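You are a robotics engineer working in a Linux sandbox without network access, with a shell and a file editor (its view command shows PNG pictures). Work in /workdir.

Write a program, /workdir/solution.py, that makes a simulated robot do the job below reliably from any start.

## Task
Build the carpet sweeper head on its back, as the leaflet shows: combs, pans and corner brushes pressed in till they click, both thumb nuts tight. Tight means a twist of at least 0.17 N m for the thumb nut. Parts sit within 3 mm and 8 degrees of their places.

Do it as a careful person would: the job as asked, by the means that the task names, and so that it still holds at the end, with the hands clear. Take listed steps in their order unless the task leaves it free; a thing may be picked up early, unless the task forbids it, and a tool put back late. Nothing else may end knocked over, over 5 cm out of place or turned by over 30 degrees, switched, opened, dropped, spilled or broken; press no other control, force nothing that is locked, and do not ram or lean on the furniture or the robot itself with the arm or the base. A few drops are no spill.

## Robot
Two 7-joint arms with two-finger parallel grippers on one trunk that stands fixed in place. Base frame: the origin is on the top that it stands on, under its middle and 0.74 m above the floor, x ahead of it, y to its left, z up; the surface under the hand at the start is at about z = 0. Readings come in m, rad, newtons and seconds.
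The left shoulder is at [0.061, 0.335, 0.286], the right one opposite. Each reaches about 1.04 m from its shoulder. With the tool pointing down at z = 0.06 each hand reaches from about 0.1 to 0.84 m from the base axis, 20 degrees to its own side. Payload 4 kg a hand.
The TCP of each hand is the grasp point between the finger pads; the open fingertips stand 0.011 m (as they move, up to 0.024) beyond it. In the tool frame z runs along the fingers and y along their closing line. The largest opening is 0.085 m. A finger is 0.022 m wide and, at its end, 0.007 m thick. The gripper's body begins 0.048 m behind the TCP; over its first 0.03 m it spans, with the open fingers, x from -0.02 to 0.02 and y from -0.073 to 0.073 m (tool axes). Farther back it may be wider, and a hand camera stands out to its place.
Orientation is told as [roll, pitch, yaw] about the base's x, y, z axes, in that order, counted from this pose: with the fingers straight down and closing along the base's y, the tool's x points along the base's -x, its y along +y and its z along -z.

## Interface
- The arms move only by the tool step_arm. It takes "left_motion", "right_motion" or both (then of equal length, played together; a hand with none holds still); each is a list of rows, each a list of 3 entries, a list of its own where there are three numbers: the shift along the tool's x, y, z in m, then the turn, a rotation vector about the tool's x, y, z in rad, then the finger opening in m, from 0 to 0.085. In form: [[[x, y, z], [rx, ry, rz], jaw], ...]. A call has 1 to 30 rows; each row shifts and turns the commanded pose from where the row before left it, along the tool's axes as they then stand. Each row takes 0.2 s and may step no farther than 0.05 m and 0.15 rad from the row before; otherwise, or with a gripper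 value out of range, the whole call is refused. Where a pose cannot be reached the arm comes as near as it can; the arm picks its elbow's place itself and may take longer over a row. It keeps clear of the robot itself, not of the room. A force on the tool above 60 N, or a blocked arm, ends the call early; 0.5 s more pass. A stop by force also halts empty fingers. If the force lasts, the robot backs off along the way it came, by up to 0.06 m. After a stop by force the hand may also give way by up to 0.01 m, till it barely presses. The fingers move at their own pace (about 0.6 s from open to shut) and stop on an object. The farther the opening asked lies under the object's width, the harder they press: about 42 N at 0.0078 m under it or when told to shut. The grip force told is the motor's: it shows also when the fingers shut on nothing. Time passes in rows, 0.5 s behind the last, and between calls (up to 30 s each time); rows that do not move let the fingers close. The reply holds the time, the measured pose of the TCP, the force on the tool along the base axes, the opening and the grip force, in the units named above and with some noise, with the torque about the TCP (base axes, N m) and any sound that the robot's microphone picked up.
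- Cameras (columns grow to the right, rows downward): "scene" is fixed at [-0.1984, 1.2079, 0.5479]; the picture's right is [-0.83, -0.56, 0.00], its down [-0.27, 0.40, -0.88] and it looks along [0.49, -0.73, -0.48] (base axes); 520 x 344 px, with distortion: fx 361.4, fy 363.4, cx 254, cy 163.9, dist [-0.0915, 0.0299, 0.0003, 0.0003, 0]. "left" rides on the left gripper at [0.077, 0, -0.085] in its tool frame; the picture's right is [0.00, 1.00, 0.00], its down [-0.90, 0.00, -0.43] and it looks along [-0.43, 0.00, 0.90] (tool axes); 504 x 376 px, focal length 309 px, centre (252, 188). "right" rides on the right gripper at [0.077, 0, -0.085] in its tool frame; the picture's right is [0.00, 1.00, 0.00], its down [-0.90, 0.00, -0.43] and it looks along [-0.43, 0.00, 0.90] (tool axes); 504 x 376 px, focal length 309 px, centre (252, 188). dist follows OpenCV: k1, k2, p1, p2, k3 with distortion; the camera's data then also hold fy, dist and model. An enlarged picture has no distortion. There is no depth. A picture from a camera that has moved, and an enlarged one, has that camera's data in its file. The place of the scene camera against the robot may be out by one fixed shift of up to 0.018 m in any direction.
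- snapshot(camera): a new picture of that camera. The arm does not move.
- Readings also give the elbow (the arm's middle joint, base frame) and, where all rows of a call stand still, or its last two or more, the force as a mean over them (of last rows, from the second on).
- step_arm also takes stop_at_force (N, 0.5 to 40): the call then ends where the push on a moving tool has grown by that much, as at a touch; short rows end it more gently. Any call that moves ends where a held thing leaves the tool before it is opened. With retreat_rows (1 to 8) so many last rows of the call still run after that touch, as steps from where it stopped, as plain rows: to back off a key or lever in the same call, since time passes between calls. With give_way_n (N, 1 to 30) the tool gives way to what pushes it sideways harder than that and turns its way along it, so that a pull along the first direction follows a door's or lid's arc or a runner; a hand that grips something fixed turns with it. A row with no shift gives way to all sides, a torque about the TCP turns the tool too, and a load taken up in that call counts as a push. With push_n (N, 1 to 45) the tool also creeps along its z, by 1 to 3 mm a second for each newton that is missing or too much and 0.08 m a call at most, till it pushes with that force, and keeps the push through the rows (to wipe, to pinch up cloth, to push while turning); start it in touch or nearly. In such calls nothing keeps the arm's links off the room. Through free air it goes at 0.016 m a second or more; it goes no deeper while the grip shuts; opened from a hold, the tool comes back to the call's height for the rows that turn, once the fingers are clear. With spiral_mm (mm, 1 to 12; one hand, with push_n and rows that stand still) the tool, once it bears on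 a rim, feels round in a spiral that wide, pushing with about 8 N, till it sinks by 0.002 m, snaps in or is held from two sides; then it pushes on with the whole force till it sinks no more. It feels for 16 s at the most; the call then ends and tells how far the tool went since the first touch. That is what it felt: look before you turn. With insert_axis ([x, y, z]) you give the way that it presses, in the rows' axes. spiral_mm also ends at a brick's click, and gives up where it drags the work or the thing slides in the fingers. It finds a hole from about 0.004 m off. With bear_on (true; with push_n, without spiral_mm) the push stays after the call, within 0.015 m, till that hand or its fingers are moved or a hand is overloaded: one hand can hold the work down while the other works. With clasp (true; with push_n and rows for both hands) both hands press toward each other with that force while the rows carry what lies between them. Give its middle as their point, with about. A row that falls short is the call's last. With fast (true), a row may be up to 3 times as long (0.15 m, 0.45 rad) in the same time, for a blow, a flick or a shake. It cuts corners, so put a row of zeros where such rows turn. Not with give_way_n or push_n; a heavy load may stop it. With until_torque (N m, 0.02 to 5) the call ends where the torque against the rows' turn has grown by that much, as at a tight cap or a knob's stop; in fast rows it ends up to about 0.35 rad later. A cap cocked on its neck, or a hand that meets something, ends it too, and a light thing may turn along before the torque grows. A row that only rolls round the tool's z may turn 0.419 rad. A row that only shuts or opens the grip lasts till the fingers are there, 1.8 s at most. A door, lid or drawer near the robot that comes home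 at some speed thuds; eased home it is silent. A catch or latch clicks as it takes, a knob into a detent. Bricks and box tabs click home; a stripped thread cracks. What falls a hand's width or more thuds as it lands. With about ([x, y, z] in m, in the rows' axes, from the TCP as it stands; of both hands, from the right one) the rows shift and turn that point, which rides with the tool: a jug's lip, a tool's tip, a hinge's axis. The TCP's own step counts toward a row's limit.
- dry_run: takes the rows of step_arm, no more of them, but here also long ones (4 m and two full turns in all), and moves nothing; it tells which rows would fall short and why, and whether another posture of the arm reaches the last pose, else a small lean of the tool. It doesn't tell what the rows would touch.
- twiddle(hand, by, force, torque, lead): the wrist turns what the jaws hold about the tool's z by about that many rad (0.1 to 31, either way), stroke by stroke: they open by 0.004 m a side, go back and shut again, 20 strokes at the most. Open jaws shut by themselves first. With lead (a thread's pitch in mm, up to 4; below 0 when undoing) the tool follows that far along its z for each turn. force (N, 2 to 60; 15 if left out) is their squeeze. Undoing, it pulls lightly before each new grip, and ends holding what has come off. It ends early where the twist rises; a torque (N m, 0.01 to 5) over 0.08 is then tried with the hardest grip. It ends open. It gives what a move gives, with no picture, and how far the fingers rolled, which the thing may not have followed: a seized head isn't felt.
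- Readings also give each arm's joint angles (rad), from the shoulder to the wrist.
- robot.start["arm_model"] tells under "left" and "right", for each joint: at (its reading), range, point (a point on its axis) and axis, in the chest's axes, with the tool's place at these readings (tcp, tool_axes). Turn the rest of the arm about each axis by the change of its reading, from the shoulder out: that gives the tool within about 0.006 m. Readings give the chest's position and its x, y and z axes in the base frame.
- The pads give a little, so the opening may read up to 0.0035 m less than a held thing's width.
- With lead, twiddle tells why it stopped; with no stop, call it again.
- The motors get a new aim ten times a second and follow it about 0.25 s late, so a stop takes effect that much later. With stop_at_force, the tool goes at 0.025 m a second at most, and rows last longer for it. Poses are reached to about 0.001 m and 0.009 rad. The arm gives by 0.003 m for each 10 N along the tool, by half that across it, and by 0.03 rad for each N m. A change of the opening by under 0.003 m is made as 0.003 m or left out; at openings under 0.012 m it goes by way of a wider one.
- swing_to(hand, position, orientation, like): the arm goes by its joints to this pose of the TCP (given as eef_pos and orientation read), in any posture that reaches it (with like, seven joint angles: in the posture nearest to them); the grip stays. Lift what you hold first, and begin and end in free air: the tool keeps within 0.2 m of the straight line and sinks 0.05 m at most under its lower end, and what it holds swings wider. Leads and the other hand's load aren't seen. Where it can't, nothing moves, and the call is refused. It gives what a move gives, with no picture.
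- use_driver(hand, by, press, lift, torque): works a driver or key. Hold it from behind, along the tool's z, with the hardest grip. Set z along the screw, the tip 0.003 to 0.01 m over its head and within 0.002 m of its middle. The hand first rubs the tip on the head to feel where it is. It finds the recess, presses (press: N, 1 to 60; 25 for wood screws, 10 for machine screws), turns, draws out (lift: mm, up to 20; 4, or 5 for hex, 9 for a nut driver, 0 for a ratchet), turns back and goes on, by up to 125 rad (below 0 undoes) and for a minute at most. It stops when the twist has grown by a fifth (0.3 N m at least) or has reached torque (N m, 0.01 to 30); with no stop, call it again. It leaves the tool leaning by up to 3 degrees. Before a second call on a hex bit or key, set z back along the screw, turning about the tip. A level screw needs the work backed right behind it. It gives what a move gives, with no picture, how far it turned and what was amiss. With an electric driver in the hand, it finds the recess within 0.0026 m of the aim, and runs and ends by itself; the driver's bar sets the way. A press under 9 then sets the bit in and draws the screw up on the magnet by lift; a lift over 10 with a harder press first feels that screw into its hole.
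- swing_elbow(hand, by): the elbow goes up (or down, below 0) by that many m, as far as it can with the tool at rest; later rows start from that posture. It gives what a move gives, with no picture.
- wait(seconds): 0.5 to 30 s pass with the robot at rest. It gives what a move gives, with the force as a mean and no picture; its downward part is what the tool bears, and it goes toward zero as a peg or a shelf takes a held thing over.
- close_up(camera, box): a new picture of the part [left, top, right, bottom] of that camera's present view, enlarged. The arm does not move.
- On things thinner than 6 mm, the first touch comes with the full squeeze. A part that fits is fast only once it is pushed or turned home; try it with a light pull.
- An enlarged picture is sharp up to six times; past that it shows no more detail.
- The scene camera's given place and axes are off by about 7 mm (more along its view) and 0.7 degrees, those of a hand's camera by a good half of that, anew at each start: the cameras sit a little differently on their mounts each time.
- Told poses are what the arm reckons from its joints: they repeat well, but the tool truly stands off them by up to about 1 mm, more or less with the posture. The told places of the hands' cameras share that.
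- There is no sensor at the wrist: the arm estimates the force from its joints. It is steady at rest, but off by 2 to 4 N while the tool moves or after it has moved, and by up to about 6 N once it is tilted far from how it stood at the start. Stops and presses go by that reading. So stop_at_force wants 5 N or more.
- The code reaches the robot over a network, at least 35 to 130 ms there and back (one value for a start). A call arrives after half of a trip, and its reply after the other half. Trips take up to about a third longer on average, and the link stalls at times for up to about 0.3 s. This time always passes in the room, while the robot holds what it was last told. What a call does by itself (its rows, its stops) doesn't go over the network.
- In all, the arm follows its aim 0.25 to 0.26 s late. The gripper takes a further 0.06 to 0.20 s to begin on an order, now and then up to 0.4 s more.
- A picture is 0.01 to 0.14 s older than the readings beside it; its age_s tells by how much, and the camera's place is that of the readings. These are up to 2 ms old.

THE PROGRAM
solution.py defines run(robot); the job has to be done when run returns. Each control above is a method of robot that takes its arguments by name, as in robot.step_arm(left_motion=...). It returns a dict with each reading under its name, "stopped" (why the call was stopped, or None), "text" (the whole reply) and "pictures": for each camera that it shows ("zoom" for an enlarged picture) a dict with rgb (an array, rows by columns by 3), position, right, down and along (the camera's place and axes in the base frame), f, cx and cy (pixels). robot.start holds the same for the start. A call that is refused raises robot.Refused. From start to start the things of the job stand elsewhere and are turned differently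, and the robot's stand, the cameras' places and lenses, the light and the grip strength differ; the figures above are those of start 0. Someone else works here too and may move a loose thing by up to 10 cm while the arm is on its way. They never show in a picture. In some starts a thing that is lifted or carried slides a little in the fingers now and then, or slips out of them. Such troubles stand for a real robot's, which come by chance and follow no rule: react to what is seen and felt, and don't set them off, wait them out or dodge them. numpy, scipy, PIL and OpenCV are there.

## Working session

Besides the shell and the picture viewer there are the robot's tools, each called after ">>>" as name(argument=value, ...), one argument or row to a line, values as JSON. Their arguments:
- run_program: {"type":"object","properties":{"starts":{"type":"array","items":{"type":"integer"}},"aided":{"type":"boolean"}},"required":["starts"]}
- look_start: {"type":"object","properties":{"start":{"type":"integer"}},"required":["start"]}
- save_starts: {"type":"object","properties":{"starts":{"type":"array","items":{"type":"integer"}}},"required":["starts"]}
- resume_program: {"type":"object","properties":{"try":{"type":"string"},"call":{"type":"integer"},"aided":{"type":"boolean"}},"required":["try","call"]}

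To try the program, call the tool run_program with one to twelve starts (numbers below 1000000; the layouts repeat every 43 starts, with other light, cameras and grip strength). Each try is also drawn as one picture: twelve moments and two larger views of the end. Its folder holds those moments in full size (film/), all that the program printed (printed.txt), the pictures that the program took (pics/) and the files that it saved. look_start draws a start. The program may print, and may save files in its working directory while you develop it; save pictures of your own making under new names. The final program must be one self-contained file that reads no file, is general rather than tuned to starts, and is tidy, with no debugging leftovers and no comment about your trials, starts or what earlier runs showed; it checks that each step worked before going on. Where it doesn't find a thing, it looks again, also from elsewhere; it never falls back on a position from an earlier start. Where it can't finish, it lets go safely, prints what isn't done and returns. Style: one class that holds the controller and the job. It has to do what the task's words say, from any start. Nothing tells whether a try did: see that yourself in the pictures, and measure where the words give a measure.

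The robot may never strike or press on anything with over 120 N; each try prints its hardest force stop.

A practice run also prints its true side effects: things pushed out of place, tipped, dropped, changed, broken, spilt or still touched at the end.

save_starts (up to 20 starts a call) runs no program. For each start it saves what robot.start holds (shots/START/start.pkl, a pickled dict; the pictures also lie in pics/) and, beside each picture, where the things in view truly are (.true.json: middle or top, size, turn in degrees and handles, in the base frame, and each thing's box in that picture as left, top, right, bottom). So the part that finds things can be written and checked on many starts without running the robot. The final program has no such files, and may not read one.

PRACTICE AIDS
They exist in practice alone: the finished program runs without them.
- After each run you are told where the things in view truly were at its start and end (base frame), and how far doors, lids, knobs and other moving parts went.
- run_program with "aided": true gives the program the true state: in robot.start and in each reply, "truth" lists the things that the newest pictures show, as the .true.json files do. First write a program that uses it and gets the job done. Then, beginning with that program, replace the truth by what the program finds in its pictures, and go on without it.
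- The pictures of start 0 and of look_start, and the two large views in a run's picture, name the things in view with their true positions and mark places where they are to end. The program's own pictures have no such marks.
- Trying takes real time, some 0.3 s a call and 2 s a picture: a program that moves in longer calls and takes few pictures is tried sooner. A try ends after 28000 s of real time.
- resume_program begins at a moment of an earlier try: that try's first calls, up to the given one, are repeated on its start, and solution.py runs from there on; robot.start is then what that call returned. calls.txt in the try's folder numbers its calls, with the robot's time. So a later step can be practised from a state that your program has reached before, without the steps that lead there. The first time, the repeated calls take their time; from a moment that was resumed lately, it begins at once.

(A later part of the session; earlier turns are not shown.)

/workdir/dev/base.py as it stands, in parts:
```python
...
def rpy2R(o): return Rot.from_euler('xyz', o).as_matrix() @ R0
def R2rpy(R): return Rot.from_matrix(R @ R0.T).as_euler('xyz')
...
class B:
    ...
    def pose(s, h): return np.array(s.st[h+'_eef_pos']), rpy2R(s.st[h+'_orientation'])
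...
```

>>> run_program(
  starts=[0],
  aided=true,
)

```text
start 0: the program ran to its end; ended at 5 s after 15 calls; force stops 0; side effects: none; picture: runs/004_start0/film.png
truly, at the start (base frame, m): sweeper housing middle [0.207, 0.581, 0.03], turned -177.0 degrees; brush roller middle [0.189, 0.816, 0.028], turned -65.0 degrees; wheel guard middle [0.443, 0.157, 0.004], turned 112.0 degrees; brush roller middle [0.254, 0.846, 0.028], turned -65.0 degrees; wheel guard middle [0.37, 0.324, 0.004], turned 5.0 degrees; sweeper wheel middle [0.218, 0.421, 0.03], turned -105.0 degrees; sweeper wheel middle [0.205, 0.371, 0.03], turned -105.0 degrees; sweeper wheel middle [0.191, 0.321, 0.03], turned -105.0 degrees; sweeper wheel middle [0.176, 0.271, 0.03], turned -105.0 degrees; brush comb middle [0.417, 0.662, 0.005], turned 94.0 degrees; dust pan middle [0.37, 0.86, 0.02], turned -87.0 degrees; thumb nut middle [0.41, 0.011, 0.005], turned -70.0 degrees; brush comb middle [0.467, 0.421, 0.019], turned -111.0 degrees; dust pan middle [0.55, 0.826, 0.02], turned 162.0 degrees; corner brush middle [0.293, 0.246, 0.01], turned -56.0 degrees; corner brush middle [0.28, 0.352, 0.01], turned -96.0 degrees
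truly, at the end (base frame, m): sweeper housing middle [0.207, 0.581, 0.03], turned -177.0 degrees; brush roller middle [0.189, 0.816, 0.028], turned -65.0 degrees; wheel guard middle [0.443, 0.157, 0.004], turned 112.0 degrees; brush roller middle [0.254, 0.846, 0.028], turned -65.0 degrees; wheel guard middle [0.37, 0.324, 0.004], turned 5.0 degrees; sweeper wheel middle [0.218, 0.421, 0.03], turned -105.0 degrees; sweeper wheel middle [0.205, 0.371, 0.03], turned -105.0 degrees; sweeper wheel middle [0.191, 0.321, 0.03], turned -105.0 degrees; sweeper wheel middle [0.176, 0.271, 0.03], turned -105.0 degrees; brush comb middle [0.417, 0.662, 0.005], turned 94.0 degrees; dust pan middle [0.37, 0.86, 0.02], turned -87.0 degrees; thumb nut middle [0.41, 0.011, 0.005], turned -70.0 degrees; brush comb middle [0.467, 0.421, 0.019], turned -111.0 degrees; dust pan middle [0.55, 0.826, 0.02], turned 162.0 degrees; corner brush middle [0.293, 0.246, 0.01], turned -56.0 degrees; corner brush middle [0.28, 0.352, 0.01], turned -96.0 degrees
: 6.0, 'cy': 564.0, 'age_s': 0.034} None
leafz2 (376, 504, 3) {'position': array([0.3448, 0.5302, 0.343 ]), 'right': array([0.0023, 1.    , 0.0037]), 'down': array([ 0.6263, -0.0044,  0.7797]), 'along': array([ 7.797e-01,  5.000e-04, -6.263e-01]), 'f': 925.8, 'cx': 456.0, 'cy': 234.5, 'age_s': 0.024} None
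leafz3 (376, 504, 3) {'position': array([0.3448, 0.5302, 0.343 ]), 'right': array([0.0023, 1.    , 0.0038]), 'down': array([ 0.6264, -0.0044,  0.7795]), 'along': array([ 7.795e-01,  6.000e-04, -6.264e-01]), 'f': 925.8, 'cx': 6.0, 'cy': 234.5, 'age_s': 0.047} None
leafz4 (376, 504, 3) {'position': array([0.3449, 0.5302, 0.343 ]), 'right': array([0.0023, 1.    , 0.0039]), 'down': array([ 0.6266, -0.0045,  0.7794]), 'along': array([ 7.794e-01,  6.000e-04, -6.266e-01]), 'f': 925.8, 'cx': 231.0, 'cy': -35.5, 'age_s': 0.038} None
move left [0.25  0.581 0.22 ] err [ 0.0001 -0.0006  0.0006] 0.0024 None [] 3.9
housz0 (376, 504, 3) {'position': array([0.2185, 0.5809, 0.3301]), 'right': array([-0.e+00,  1.e+00, -9.e-04]), 'down': array([ 1.    ,  0.    , -0.0026]), 'along': array([-2.6e-03, -9.0e-04, -1.0e+00]), 'f': 925.8, 'cx': 456.0, 'cy': 504.5, 'age_s': 0.032} None
housz1 (376, 504, 3) {'position': array([0.2186, 0.5809, 0.3301]), 'right': array([-1.0e-04,  1.0e+00, -1.1e-03]), 'down': array([ 1.0e+00,  1.0e-04, -2.7e-03]), 'along': array([-0.0027, -0.0011, -1.    ]), 'f': 925.8, 'cx': 36.0, 'cy': 504.5, 'age_s': 0.022} None
housz2 (376, 504, 3) {'position': array([0.2186, 0.5809, 0.3301]), 'right': array([-1.0e-04,  1.0e+00, -1.2e-03]), 'down': array([ 1.0e+00,  1.0e-04, -2.6e-03]), 'along': array([-0.0026, -0.0012, -1.    ]), 'f': 925.8, 'cx': 456.0, 'cy': 174.5, 'age_s': 0.046} None
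housz3 (376, 504, 3) {'position': array([0.2187, 0.5809, 0.3301]), 'right': array([-0.    ,  1.    , -0.0012]), 'down': array([ 1.    ,  0.    , -0.0026]), 'along': array([-0.0026, -0.0012, -1.    ]), 'f': 925.8, 'cx': 36.0, 'cy': 174.5, 'age_s': 0.026} None
housz4 (376, 504, 3) {'position': array([0.2187, 0.5809, 0.3301]), 'right': array([ 1.0e-04,  1.0e+00, -1.2e-03]), 'down': array([ 1.0e+00, -1.0e-04, -2.5e-03]), 'along': array([-0.0025, -0.0012, -1.    ]), 'f': 925.8, 'cx': 456.0, 'cy': -155.5, 'age_s': 0.04} None
housz5 (376, 504, 3) {'position': array([0.2187, 0.5809, 0.33  ]), 'right': array([ 1.0e-04,  1.0e+00, -1.2e-03]), 'down': array([ 1.0e+00, -1.0e-04, -2.4e-03]), 'along': array([-0.0024, -0.0012, -1.    ]), 'f': 925.8, 'cx': 36.0, 'cy': -155.5, 'age_s': 0.03} None
```

```bash
cd /workdir && ls runs/004_start0 runs/004_start0/* | head -80 && head -40 runs/004_start0/printed.txt | cut -c1-250; cat > dev/mont.py <<'E'
import sys,cv2,numpy as np
# usage: mont.py out cols scale rot files...
out=sys.argv[1];cols=int(sys.argv[2]);sc=float(sys.argv[3]);rot=int(sys.argv[4])
ims=[cv2.imread(f) for f in sys.argv[5:]]
ims=[cv2.resize(i,None,fx=sc,fy=sc,interpolation=cv2.INTER_CUBIC if sc>1 else cv2.INTER_AREA) for i in ims]
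if rot: ims=[i[::-1,::-1] for i in ims]
h=max(i.shape[0] for i in ims);w=max(i.shape[1] for i in ims)
rows=(len(ims)+cols-1)//cols
M=np.zeros((rows*h,cols*w,3),np.uint8)
for k,i in enumerate(ims):
    M[k//cols*h:k//cols*h+i.shape[0],k%cols*w:k%cols*w+i.shape[1]]=i
    cv2.putText(M,'/'.join(sys.argv[5+k].split('/')[-3:])[-40:],(k%cols*w+2,k//cols*h+10),0,0.35,(0,255,255),1)
cv2.imwrite(out,M)
E
```

```text
runs/004_start0/calls.txt
runs/004_start0/film.png
runs/004_start0/hous.pkl
runs/004_start0/hous.png
runs/004_start0/housz0.pkl
runs/004_start0/housz0.png
runs/004_start0/housz1.pkl
runs/004_start0/housz1.png
runs/004_start0/housz2.pkl
runs/004_start0/housz2.png
runs/004_start0/housz3.pkl
runs/004_start0/housz3.png
runs/004_start0/housz4.pkl
runs/004_start0/housz4.png
runs/004_start0/housz5.pkl
runs/004_start0/housz5.png
runs/004_start0/leaf.pkl
runs/004_start0/leaf.png
runs/004_start0/leafz0.pkl
runs/004_start0/leafz0.png
runs/004_start0/leafz1.pkl
runs/004_start0/leafz1.png
runs/004_start0/leafz2.pkl
runs/004_start0/leafz2.png
runs/004_start0/leafz3.pkl
runs/004_start0/leafz3.png
runs/004_start0/leafz4.pkl
runs/004_start0/leafz4.png
runs/004_start0/printed.txt
runs/004_start0/solution.py

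runs/004_start0:
calls.txt
film
film.png
hous.pkl
hous.png
housz0.pkl
housz0.png
housz1.pkl
housz1.png
housz2.pkl
housz2.png
housz3.pkl
housz3.png
housz4.pkl
housz4.png
housz5.pkl
housz5.png
leaf.pkl
leaf.png
leafz0.pkl
leafz0.png
leafz1.pkl
leafz1.png
leafz2.pkl
leafz2.png
leafz3.pkl
leafz3.png
leafz4.pkl
leafz4.png
pics
printed.txt
solution.py

runs/004_start0/film:
00_0s.png
01_0s.png
02_0s.png
03_0s.png
04_0s.png
05_0s.png
06_5s.png
07_5s.png
08_5s.png
09_5s.png
10_5s.png
11_5s.png

runs/004_start0/pics:
move left [0.45 0.53 0.3 ] err [-0.0001  0.     -0.0003] 0.0032 None [] 1.4
time: 1.4
left_eef_pos: [0.4499, 0.53, 0.2997]
left_orientation: [0.003, -0.45, -0.003]
left_ft_force: [-0.1, 0.7, -0.2]
left_torque: [0.02, 0.01, -0.06]
left_opening: 0.0852
left_grip_force: 0.0
left_joint angles: [0.077, 0.091, 0.819, 1.922, -0.48, 0.866, -2.15]
left_elbow: [0.1038, 0.3341, 0.704]
right_eef_pos: [0.3695, 0.0703, 0.3578]
right_orientation: [0.0, 0.0, 0.002]
right_ft_force: [-0.1, -0.1, 0.0]
right_torque: [0.01, -0.02, 0.0]
right_opening: 0.0852
right_grip_force: 0.1
right_joint angles: [0.92, 0.473, 0.017, 1.077, -0.009, 1.592, 2.239]
right_elbow: [0.181, -0.181, 0.6598]
left joints allow a turn about the tool's z of: [5.236, -0.873]
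chest position: [-0.0001, 0.0002, 0.2859]
chest axes: [[1.0, 0.0, 0.0], [0.0, 1.0, 0.0], [0.0, 0.0, 1.0]]
leafz0 (376, 504, 3) {'position': array([0.3446, 0.5302, 0.3429]), 'right': array([0.0022, 1.    , 0.0035]), 'down': array([ 0.626 , -0.0041,  0.7798]), 'along': array([ 7.799e-01,  4.000e-04, -6.260e-01]), 'f': 925.8, 'cx': 456.0, 'cy': 564.0, 'age_
leafz1 (376, 504, 3) {'position': array([0.3447, 0.5302, 0.3429]), 'right': array([0.0023, 1.    , 0.0037]), 'down': array([ 0.6261, -0.0043,  0.7798]), 'along': array([ 7.798e-01,  5.000e-04, -6.261e-01]), 'f': 925.8, 'cx': 6.0, 'cy': 564.0, 'age_s'
leafz2 (376, 504, 3) {'position': array([0.3448, 0.5302, 0.343 ]), 'right': array([0.0023, 1.    , 0.0037]), 'down': array([ 0.6263, -0.0044,  0.7797]), 'along': array([ 7.797e-01,  5.000e-04, -6.263e-01]), 'f': 925.8, 'cx': 456.0, 'cy': 234.5, 'age_
leafz3 (376, 504, 3) {'position': array([0.3448, 0.5302, 0.343 ]), 'right': array([0.0023, 1.    , 0.0038]), 'down': array([ 0.6264, -0.0044,  0.7795]), 'along': array([ 7.795e-01,  6.000e-04, -6.264e-01]), 'f': 925.8, 'cx': 6.0, 'cy': 234.5, 'age_s'
leafz4 (376, 504, 3) {'position': array([0.3449, 0.5302, 0.343 ]), 'right': array([0.0023, 1.    , 0.0039]), 'down': array([ 0.6266, -0.0045,  0.7794]), 'along': array([ 7.794e-01,  6.000e-04, -6.266e-01]), 'f': 925.8, 'cx': 231.0, 'cy': -35.5, 'age_
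move left [0.25  0.581 0.22 ] err [ 0.0001 -0.0006  0.0006] 0.0024 None [] 3.9
housz0 (376, 504, 3) {'position': array([0.2185, 0.5809, 0.3301]), 'right': array([-0.e+00,  1.e+00, -9.e-04]), 'down': array([ 1.    ,  0.    , -0.0026]), 'along': array([-2.6e-03, -9.0e-04, -1.0e+00]), 'f': 925.8, 'cx': 456.0, 'cy': 504.5, 'age_s':
housz1 (376, 504, 3) {'position': array([0.2186, 0.5809, 0.3301]), 'right': array([-1.0e-04,  1.0e+00, -1.1e-03]), 'down': array([ 1.0e+00,  1.0e-04, -2.7e-03]), 'along': array([-0.0027, -0.0011, -1.    ]), 'f': 925.8, 'cx': 36.0, 'cy': 504.5, 'age_s
housz2 (376, 504, 3) {'position': array([0.2186, 0.5809, 0.3301]), 'right': array([-1.0e-04,  1.0e+00, -1.2e-03]), 'down': array([ 1.0e+00,  1.0e-04, -2.6e-03]), 'along': array([-0.0026, -0.0012, -1.    ]), 'f': 925.8, 'cx': 456.0, 'cy': 174.5, 'age_
housz3 (376, 504, 3) {'position': array([0.2187, 0.5809, 0.3301]), 'right': array([-0.    ,  1.    , -0.0012]), 'down': array([ 1.    ,  0.    , -0.0026]), 'along': array([-0.0026, -0.0012, -1.    ]), 'f': 925.8, 'cx': 36.0, 'cy': 174.5, 'age_s': 0.0
housz4 (376, 504, 3) {'position': array([0.2187, 0.5809, 0.3301]), 'right': array([ 1.0e-04,  1.0e+00, -1.2e-03]), 'down': array([ 1.0e+00, -1.0e-04, -2.5e-03]), 'along': array([-0.0025, -0.0012, -1.    ]), 'f': 925.8, 'cx': 456.0, 'cy': -155.5, 'age
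housz5 (376, 504, 3) {'position': array([0.2187, 0.5809, 0.33  ]), 'right': array([ 1.0e-04,  1.0e+00, -1.2e-03]), 'down': array([ 1.0e+00, -1.0e-04, -2.4e-03]), 'along': array([-0.0024, -0.0012, -1.    ]), 'f': 925.8, 'cx': 36.0, 'cy': -155.5, 'age_
```

```bash
cd /workdir && mkdir -p v && R=runs/004_start0; python3 dev/mont.py v/a.png 3 1.2 1 $R/leaf.png $R/leafz4.png $R/hous.png $R/leafz3.png $R/leafz2.png $R/leafz1.png $R/leafz0.png
```

```text
(no output)
```

View /workdir/v/a.png

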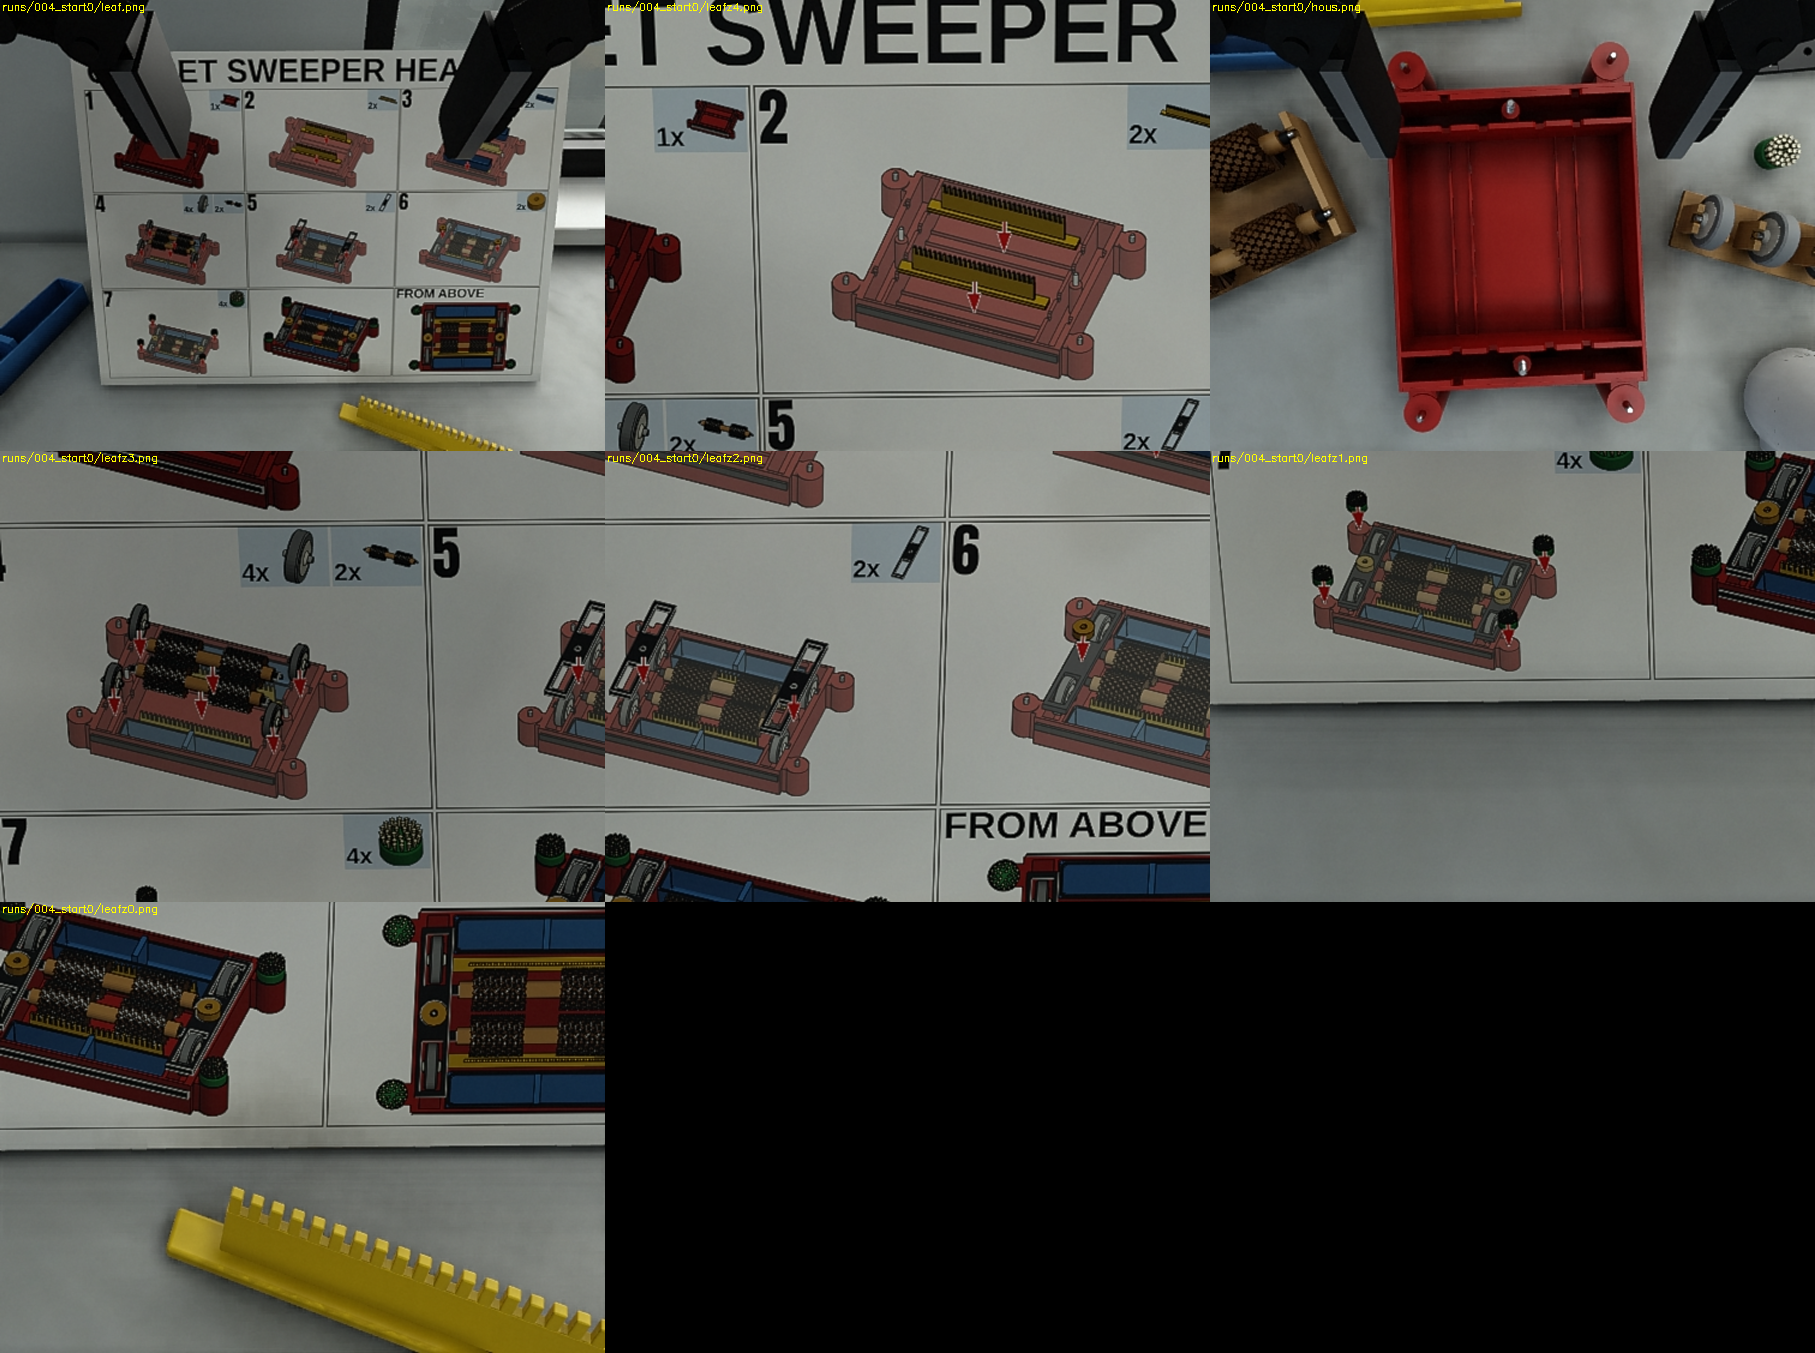

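```bash
cd /workdir && R=runs/004_start0; python3 dev/mont.py v/a.png 2 1.4 0 $R/housz?.png; python3 dev/mont.py v/b.png 5 0.75 0 $(for i in 2 3 4 7 9 13 14 16 19 24 26 29 31 33 38 10 20 21 28 37; do echo shots/$i/pics/000_scene.png; done)
```

```text
(no output)
```

View /workdir/v/a.png

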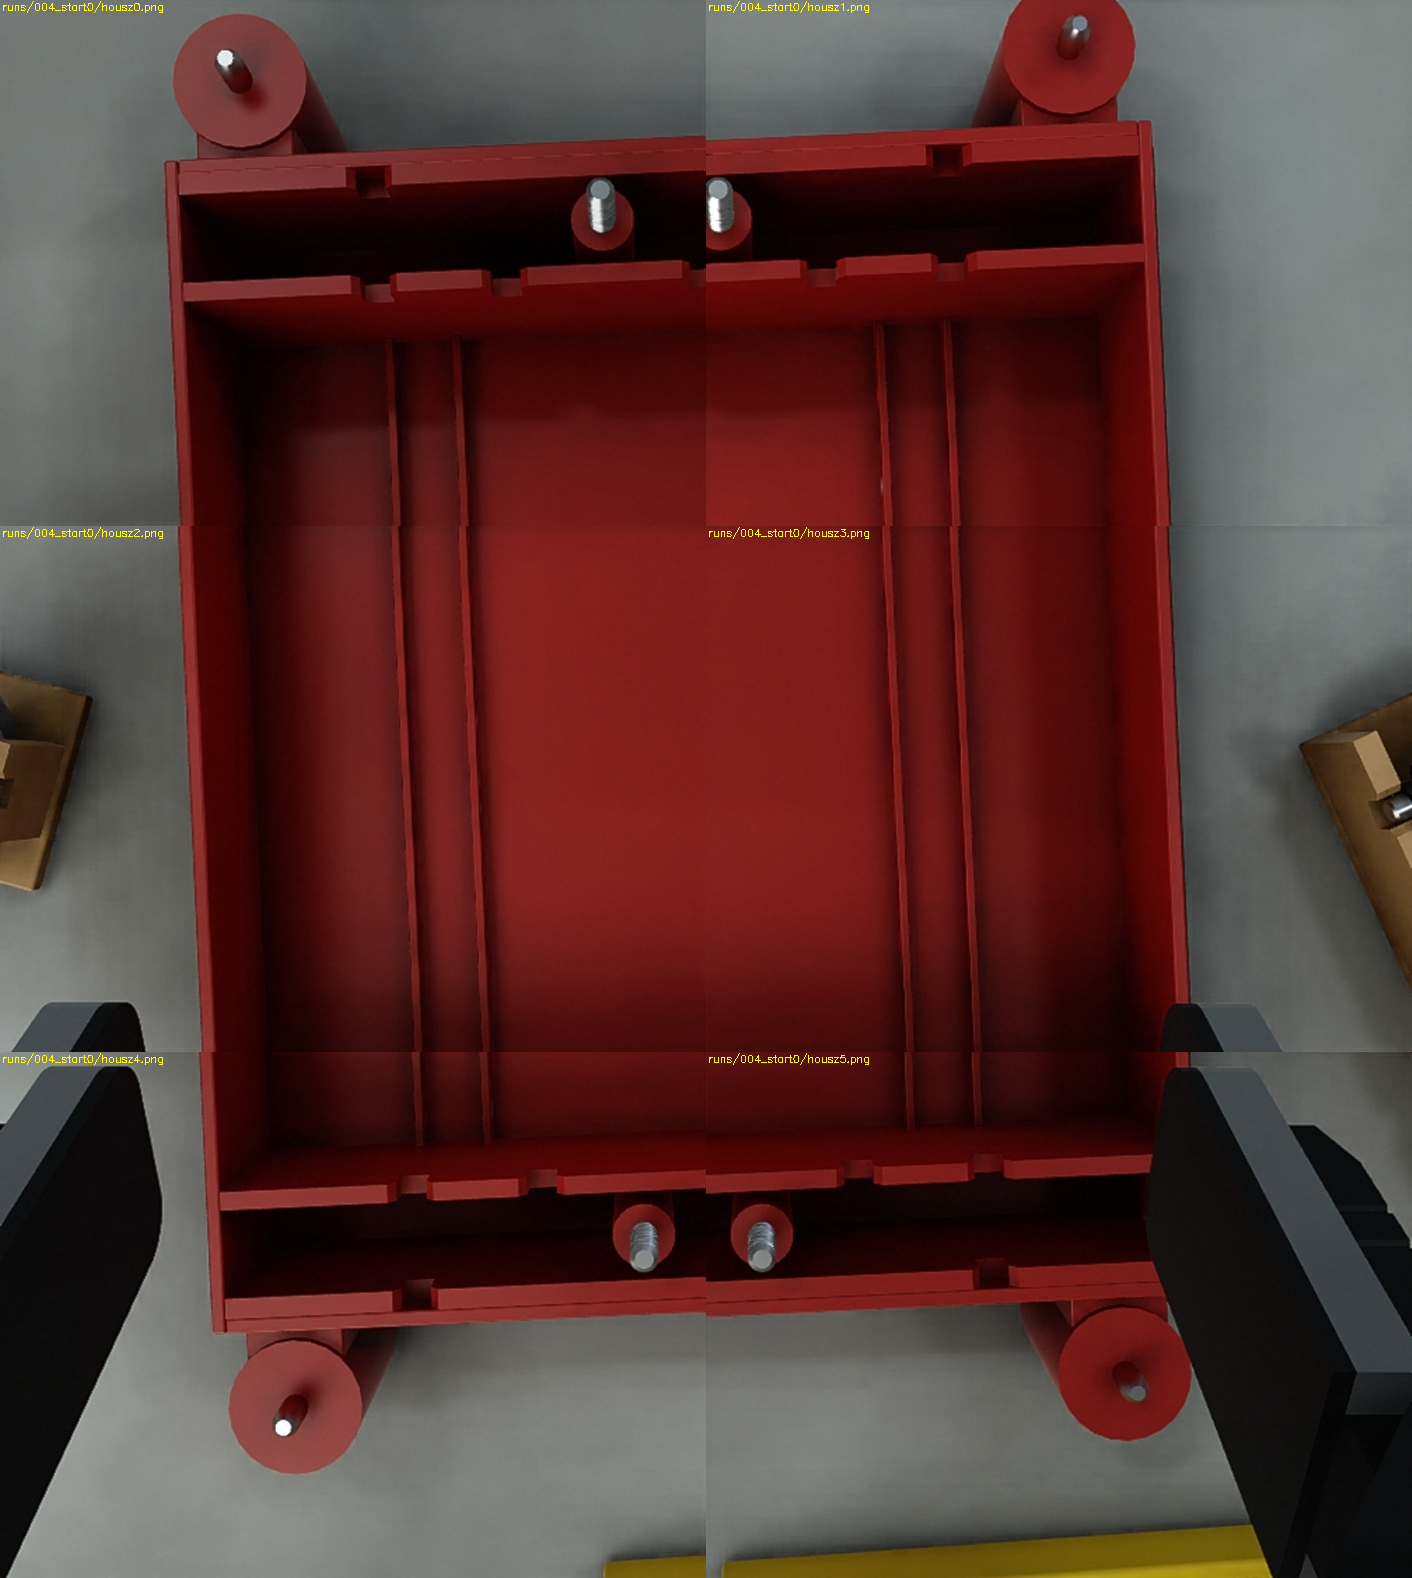

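View /workdir/v/b.png

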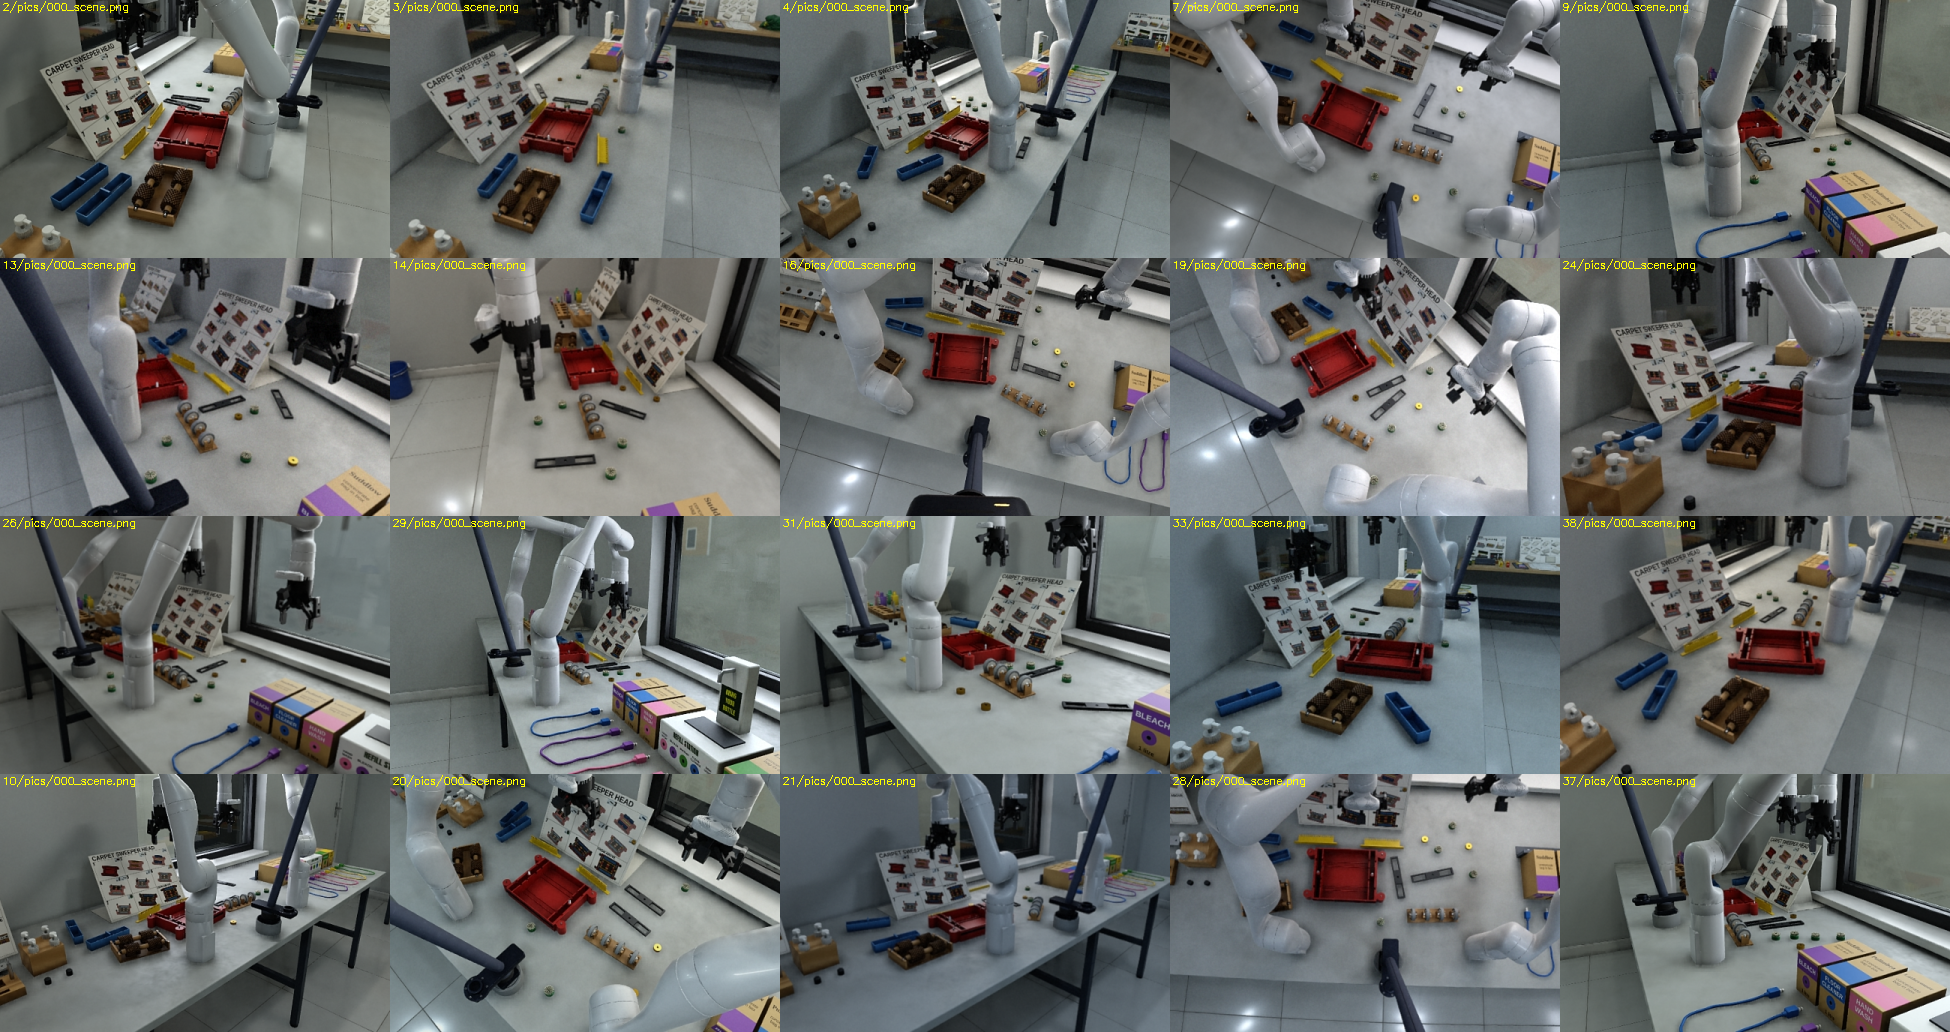

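```bash
cd /workdir && cat > /tmp/cams.py <<'E'
import pickle,numpy as np,sys,json
sys.path.insert(0,'dev'); from base import *
np.set_printoptions(precision=4,suppress=True,linewidth=200)
for s in range(0,40,3):
    st=pickle.load(open(f'shots/{s}/start.pkl','rb'))
    for h in ['left','right']:
        p=st['pictures'][h]; R=rpy2R(st[h+'_orientation'])
        print(s,h,p['rgb'].shape,p['f'],p.get('fy'),p['cx'],p['cy'],p.get('dist'),p.get('model'),R.T@(p['position']-st[h+'_eef_pos']),R.T@p['along'],st['arm_model'][h]['point'][0], st['pictures']['scene'].get('model'))
print(pickle.load(open('runs/004_start0/hous.pkl','rb'))[1][:2])
import collections
A=collections.defaultdict(list)
for s in range(40):
    T={}
    for c in ['scene','left','right']:
        for t in json.load(open(f'shots/{s}/pics/000_{c}.true.json'))['things']: T[(t['name'],tuple(t['centre']))]=t
    H=[t for t in T.values() if 'housing' in t['name']][0]
    for t in T.values(): A[t['name']].append(t['centre']+[t['tilt'],t['centre'][1]-H['centre'][1],t['centre'][0]-H['centre'][0]]+t['size'])
for k,v in A.items():
    v=np.array(v); print(k,len(v),v.min(0),v.max(0),collections.Counter(v[:,3].tolist()))
E
python3 /tmp/cams.py; python3 -c "import matplotlib; print(matplotlib.__version__)"; pip list 2>/dev/null | head -40
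```

```text
0 left (376, 504, 3) 308.6 None 252.0 188.0 None None [ 0.0759  0.0002 -0.085 ] [-0.429  -0.0001  0.9034] [0.06, 0.33, -0.1283] radial
0 right (376, 504, 3) 308.6 None 252.0 188.0 None None [ 0.0756  0.0006 -0.084 ] [-0.4302 -0.0005  0.9027] [0.06, -0.33, -0.1283] radial
3 left (376, 504, 3) 308.6 None 252.0 188.0 None None [ 0.0774  0.0002 -0.0847] [-0.4312 -0.0004  0.9023] [0.06, 0.33, -0.1283] radial
3 right (376, 504, 3) 308.6 None 252.0 188.0 None None [ 0.0774  0.     -0.0845] [-0.4308  0.001   0.9025] [0.06, -0.33, -0.1283] radial
6 left (376, 504, 3) 308.6 None 252.0 188.0 None None [ 0.0766  0.0005 -0.0844] [-0.4296  0.0002  0.9031] [0.06, 0.33, -0.1283] radial
6 right (376, 504, 3) 308.6 None 252.0 188.0 None None [ 0.0767  0.0006 -0.0844] [-0.4296  0.0003  0.9031] [0.06, -0.33, -0.1283] radial
9 left (376, 504, 3) 308.6 None 252.0 188.0 None None [ 0.076   0.0007 -0.0846] [-0.4291  0.0018  0.9033] [0.06, 0.33, -0.1283] radial
9 right (376, 504, 3) 308.6 None 252.0 188.0 None None [ 0.0762  0.0007 -0.0843] [-0.4293  0.0017  0.9032] [0.06, -0.33, -0.1283] radial
12 left (376, 504, 3) 308.6 None 252.0 188.0 None None [ 0.0762 -0.0004 -0.0846] [-0.4305  0.0007  0.9025] [0.06, 0.33, -0.1283] radial
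12 right (376, 504, 3) 308.6 None 252.0 188.0 None None [ 0.0754  0.     -0.0842] [-0.4296  0.0005  0.9031] [0.06, -0.33, -0.1283] radial
15 left (376, 504, 3) 308.6 None 252.0 188.0 None None [ 0.0773  0.0001 -0.0847] [-0.4299  0.001   0.9029] [0.06, 0.33, -0.1283] radial
15 right (376, 504, 3) 308.6 None 252.0 188.0 None None [ 0.0776  0.0002 -0.0841] [-0.4299  0.0002  0.9029] [0.06, -0.33, -0.1283] radial
18 left (376, 504, 3) 308.6 None 252.0 188.0 None None [ 0.0763  0.0005 -0.0848] [-0.4289 -0.0008  0.9034] [0.06, 0.33, -0.1283] radial
18 right (376, 504, 3) 308.6 None 252.0 188.0 None None [ 0.0763  0.0009 -0.0841] [-0.4281 -0.0006  0.9038] [0.06, -0.33, -0.1283] radial
21 left (376, 504, 3) 308.6 None 252.0 188.0 None None [ 0.0772  0.0001 -0.0849] [-0.4294  0.0015  0.9031] [0.06, 0.33, -0.1283] radial
21 right (376, 504, 3) 308.6 None 252.0 188.0 None None [ 0.0775  0.0001 -0.0842] [-0.4292  0.0006  0.9032] [0.06, -0.33, -0.1283] radial
24 left (376, 504, 3) 308.6 None 252.0 188.0 None None [ 0.0768  0.0005 -0.0847] [-0.4313  0.0008  0.9022] [0.06, 0.33, -0.1283] radial
24 right (376, 504, 3) 308.6 None 252.0 188.0 None None [ 0.0774  0.0006 -0.0845] [-0.4315  0.0005  0.9021] [0.06, -0.33, -0.1283] radial
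27 left (376, 504, 3) 308.6 None 252.0 188.0 None None [ 0.0773  0.0003 -0.0846] [-0.4298  0.0006  0.9029] [0.06, 0.33, -0.1283] radial
27 right (376, 504, 3) 308.6 None 252.0 188.0 None None [ 0.0774  0.0004 -0.0846] [-0.4295  0.0015  0.9031] [0.06, -0.33, -0.1283] radial
30 left (376, 504, 3) 308.6 None 252.0 188.0 None None [ 0.077   0.0007 -0.0848] [-0.4315 -0.0004  0.9021] [0.06, 0.33, -0.1283] radial
30 right (376, 504, 3) 308.6 None 252.0 188.0 None None [ 0.0775  0.0008 -0.0841] [-0.4307  0.0002  0.9025] [0.06, -0.33, -0.1283] radial
33 left (376, 504, 3) 308.6 None 252.0 188.0 None None [ 0.0773  0.0003 -0.0846] [-0.43    0.      0.9029] [0.06, 0.33, -0.1283] radial
33 right (376, 504, 3) 308.6 None 252.0 188.0 None None [ 0.0781  0.0002 -0.0842] [-0.4305 -0.0004  0.9026] [0.06, -0.33, -0.1283] radial
36 left (376, 504, 3) 308.6 None 252.0 188.0 None None [ 0.0771  0.0007 -0.0843] [-0.4316 -0.0004  0.902 ] [0.06, 0.33, -0.1283] radial
36 right (376, 504, 3) 308.6 None 252.0 188.0 None None [ 0.0778  0.0001 -0.0842] [-0.4313  0.0008  0.9021] [0.06, -0.33, -0.1283] radial
39 left (376, 504, 3) 308.6 None 252.0 188.0 None None [ 0.077  -0.     -0.0848] [-0.4316  0.0001  0.902 ] [0.06, 0.33, -0.1283] radial
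39 right (376, 504, 3) 308.6 None 252.0 188.0 None None [ 0.0776 -0.0002 -0.0842] [-0.4309  0.0007  0.9024] [0.06, -0.33, -0.1283] radial
[{'name': 'sweeper housing', 'centre': [0.207, 0.581, 0.03], 'size': [0.3, 0.202, 0.06], 'yaw': -177.0, 'tilt': 0, 'foot_top_z': [0.0, 0.061]}, {'name': 'brush roller', 'centre': [0.189, 0.816, 0.028], 'size': [0.179, 0.042, 0.042], 'yaw': -65.0, 'tilt': 11, 'foot_top_z': [0.003, 0.052]}]
sweeper housing 40 [ 0.171 -0.318  0.03   0.     0.     0.     0.3    0.202  0.06 ] [0.33  0.61  0.03  0.    0.    0.    0.3   0.202 0.06 ] Counter({0.0: 40})
brush roller 75 [ 0.078 -0.058  0.028 11.     0.22  -0.193  0.179  0.042  0.042] [ 0.368  0.936  0.028 11.     0.371  0.185  0.179  0.042  0.042] Counter({11.0: 75})
wheel guard 79 [ 0.03  -0.801  0.004  0.    -0.537 -0.238  0.029  0.166  0.008] [ 0.599  0.374  0.004  0.    -0.021  0.359  0.029  0.166  0.008] Counter({0.0: 79})
sweeper wheel 156 [ 0.121 -0.718  0.03  11.    -0.429 -0.176  0.027  0.046  0.046] [ 0.298  0.421  0.03  11.    -0.16   0.044  0.027  0.046  0.046] Counter({11.0: 156})
brush comb 78 [ 0.092 -0.464  0.005  0.    -0.357 -0.221  0.17   0.014  0.038] [ 0.611  0.699  0.019 99.     0.185  0.346  0.17   0.014  0.038] Counter({0.0: 54, 99.0: 24})
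dust pan 79 [ 0.05  -0.007  0.02   0.     0.236 -0.249  0.171  0.037  0.04 ] [0.579 0.944 0.02  0.    0.438 0.343 0.171 0.037 0.04 ] Counter({0.0: 79})
thumb nut 71 [ 0.062 -0.592  0.005  0.    -0.57  -0.213  0.025  0.025  0.01 ] [ 0.652  0.438  0.005  0.    -0.118  0.376  0.025  0.025  0.01 ] Counter({0.0: 71})
corner brush 61 [ 0.058 -0.557  0.01   0.    -0.548 -0.205  0.028  0.028  0.019] [ 0.633  0.411  0.01   0.    -0.036  0.328  0.028  0.028  0.019] Counter({0.0: 61})
sweeper leaflet 1 [0.609 0.25  0.133 0.    0.014 0.289 0.42  0.193 0.265] [0.609 0.25  0.133 0.    0.014 0.289 0.42  0.193 0.265] Counter({0.0: 1})Traceback (most recent call last):
  File "<string>", line 1, in <module>
    import matplotlib; print(matplotlib.__version__)
    ^^^^^^^^^^^^^^^^^
ModuleNotFoundError: No module named 'matplotlib'
```

```bash
cd /workdir && cat >> dev/base.py <<'E'
BASE={'left':np.array([0.06,0.33]),'right':np.array([0.06,-0.33])}
def wrap(a): return (a+np.pi)%(2*np.pi)-np.pi
def Rz(a): return Rot.from_euler('z',a).as_matrix()
def Ry(a): return Rot.from_euler('y',a).as_matrix()
def Rx(a): return Rot.from_euler('x',a).as_matrix()
DN=np.diag([1.,-1,-1])
CAMP=np.array([0.077,0,-0.085]); CAMA=0.444
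def look(target,dist,psi,off=0.0):
    # off: angle of the view from straight down; the camera is on side psi
    R=Rz(psi)@DN@Ry(CAMA-off)
    al=R@np.array([-np.sin(CAMA),0,np.cos(CAMA)])
    return np.array(target)-dist*al-R@CAMP,R
def polar(h,p,R):
    w=p-0.31*R[:,2]; d=w[:2]-BASE[h]; az=np.arctan2(d[1],d[0])
    q=Rot.from_matrix(Rz(-az)@R@DN).as_quat()
    tw=wrap(2*np.arctan2(q[2],q[3]))
    sw=Rot.from_matrix(Rz(-az)@R@DN@Rz(-tw)).as_rotvec()
    return np.array([np.hypot(*d),az,w[2],sw[0],sw[1],tw])
def unpolar(h,v):
    R=Rz(v[1])@Rot.from_rotvec([v[3],v[4],0]).as_matrix()@Rz(v[5])@DN
    w=np.r_[BASE[h]+v[0]*np.array([np.cos(v[1]),np.sin(v[1])]),v[2]]
    return w+0.31*R[:,2],R
def go(s,h,p,R,jaw=None):
    if jaw is not None: s.jaw[h]=jaw
    p0,Rc=s.pose(h); a=polar(h,p0,Rc); b=polar(h,np.array(p),R)
    n=1
    while True:
        P=[unpolar(h,a+(b-a)*i/n) for i in range(n+1)]
        rows=[[list(P[i][1].T@(P[i+1][0]-P[i][0])),list(Rot.from_matrix(P[i][1].T@P[i+1][1]).as_rotvec()),s.jaw[h]] for i in range(n)]
        if max(np.linalg.norm(r[0]) for r in rows)<0.048 and max(np.linalg.norm(r[1]) for r in rows)<0.145: break
        n+=1
    for i in range(0,n,30): s.st=s.r.step_arm(**{h+'_motion':rows[i:i+30]})
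    q,Rq=s.pose(h)
    print('go',h,np.round(b,2),'err',np.round(q-p,4),round(np.linalg.norm(Rot.from_matrix(Rq.T@R).as_rotvec()),4),s.st['stopped'],s.st[h+'_joint angles'],s.st['time'])
B.go=go
def like(h,p,R):
    v=polar(h,np.array(p),R); L1,L2=0.4208,0.3143; dz=v[2]-0.286; d=np.hypot(v[0],dz)
    q4=np.arccos(np.clip((d*d-L1*L1-L2*L2)/(2*L1*L2),-1,1)); q2=np.arctan2(v[0],dz)-np.arctan2(L2*np.sin(q4),L1+L2*np.cos(q4))
    sg=1 if h=='right' else -1
    return [sg*v[1],q2,0,q4,0,np.pi-q2-q4+v[4],sg*v[5]]
def swing(s,h,p,R):
    s.st=s.r.swing_to(hand=h,position=list(p),orientation=list(R2rpy(R)),like=like(h,p,R))
    print('swing',h,np.round(like(h,p,R),2),s.st[h+'_joint angles'],s.st['time'],s.st['stopped'])
B.swing=swing
def zat(s,h,k,name,c=(252,188)):
    w,hh=252/k,188/k
    r=s.r.close_up(camera=h,box=[c[0]-w,c[1]-hh,c[0]+w,c[1]+hh]); p=r['pictures']['zoom']; p['tool']=s.pose(h)
    pickle.dump((p,r.get('truth')),open(name+'.pkl','wb')); cv2.imwrite(name+'.png',p['rgb'][:,:,::-1])
B.zat=zat
E
cat dev/base.py > solution.py; cat >> solution.py <<'E'
import time
def run(robot):
    b = B(robot); t0=time.time()
    b.swing('left',[0.3,0.6,0.3],Rz(1.0)@DN)
    b.swing('right',[0.35,-0.15,0.3],Rz(-1.5)@DN)
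    H=[0.268,0.157,0.04]
    for i,(psi,off,d) in enumerate([(-1.57,0.2,0.36),(0,0.0,0.36),(0,0.6,0.36),(1.57,0.5,0.36),(3.14,0.45,0.36)]):
        b.go('right',*look(H,d,psi,off)); b.zat('right',1.3,f'H{i}',(252,160))
    print('t',time.time()-t0)
    for i,(T,psi,off) in enumerate([([0.33,0.05,0.045],1.57,0.8),([0.33,0.05,0.045],0,0.0),([0.32,0.05,0.045],0,0.8),([0.28,0.06,0.045],-1.3,0.8)]):
        b.go('right',*look(T,0.25,psi,off)); b.zat('right',3,f'Hz{i}')
    for nm,T,k,views in [('wheel',[0.243,-0.16,0.03],3,[(0,0),(0,0.9),(1.2,0.8)]),
                       ('corner',[0.327,-0.051,0.01],6,[(0,0),(0,0.9)]),
                       ('guard',[0.332,-0.173,0.004],2.2,[(0.1,0),(0.1,0.9)]),
                       ('nut',[0.462,-0.276,0.005],6,[(0,0),(1.57,0.9)])]:
        for i,(psi,off) in enumerate(views):
            b.go('right',*look(T,0.25,psi,off)); b.zat('right',k,f'{nm}{i}')
    print('t',time.time()-t0)
    b.go('right',[0.35,-0.3,0.3],DN)
    for nm,T,k,views in [('roller',[0.2,0.44,0.03],1.8,[(0,0.444),(0,0.9),(1.57,0.8)]),
                       ('pan',[0.34,0.427,0.02],2,[(-0.15,0),(-0.15,0.8),(1.41,0.8)]),
                       ('comb',[0.439,0.291,0.02],2,[(1.81,0),(1.81,0.8),(-2.7,0.8)])]:
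        for i,(psi,off) in enumerate(views):
            b.go('left',*look(T,0.25,psi,off)); b.zat('left',k,f'{nm}{i}')
    print('t',time.time()-t0)
E
```

```text
(no output)
```

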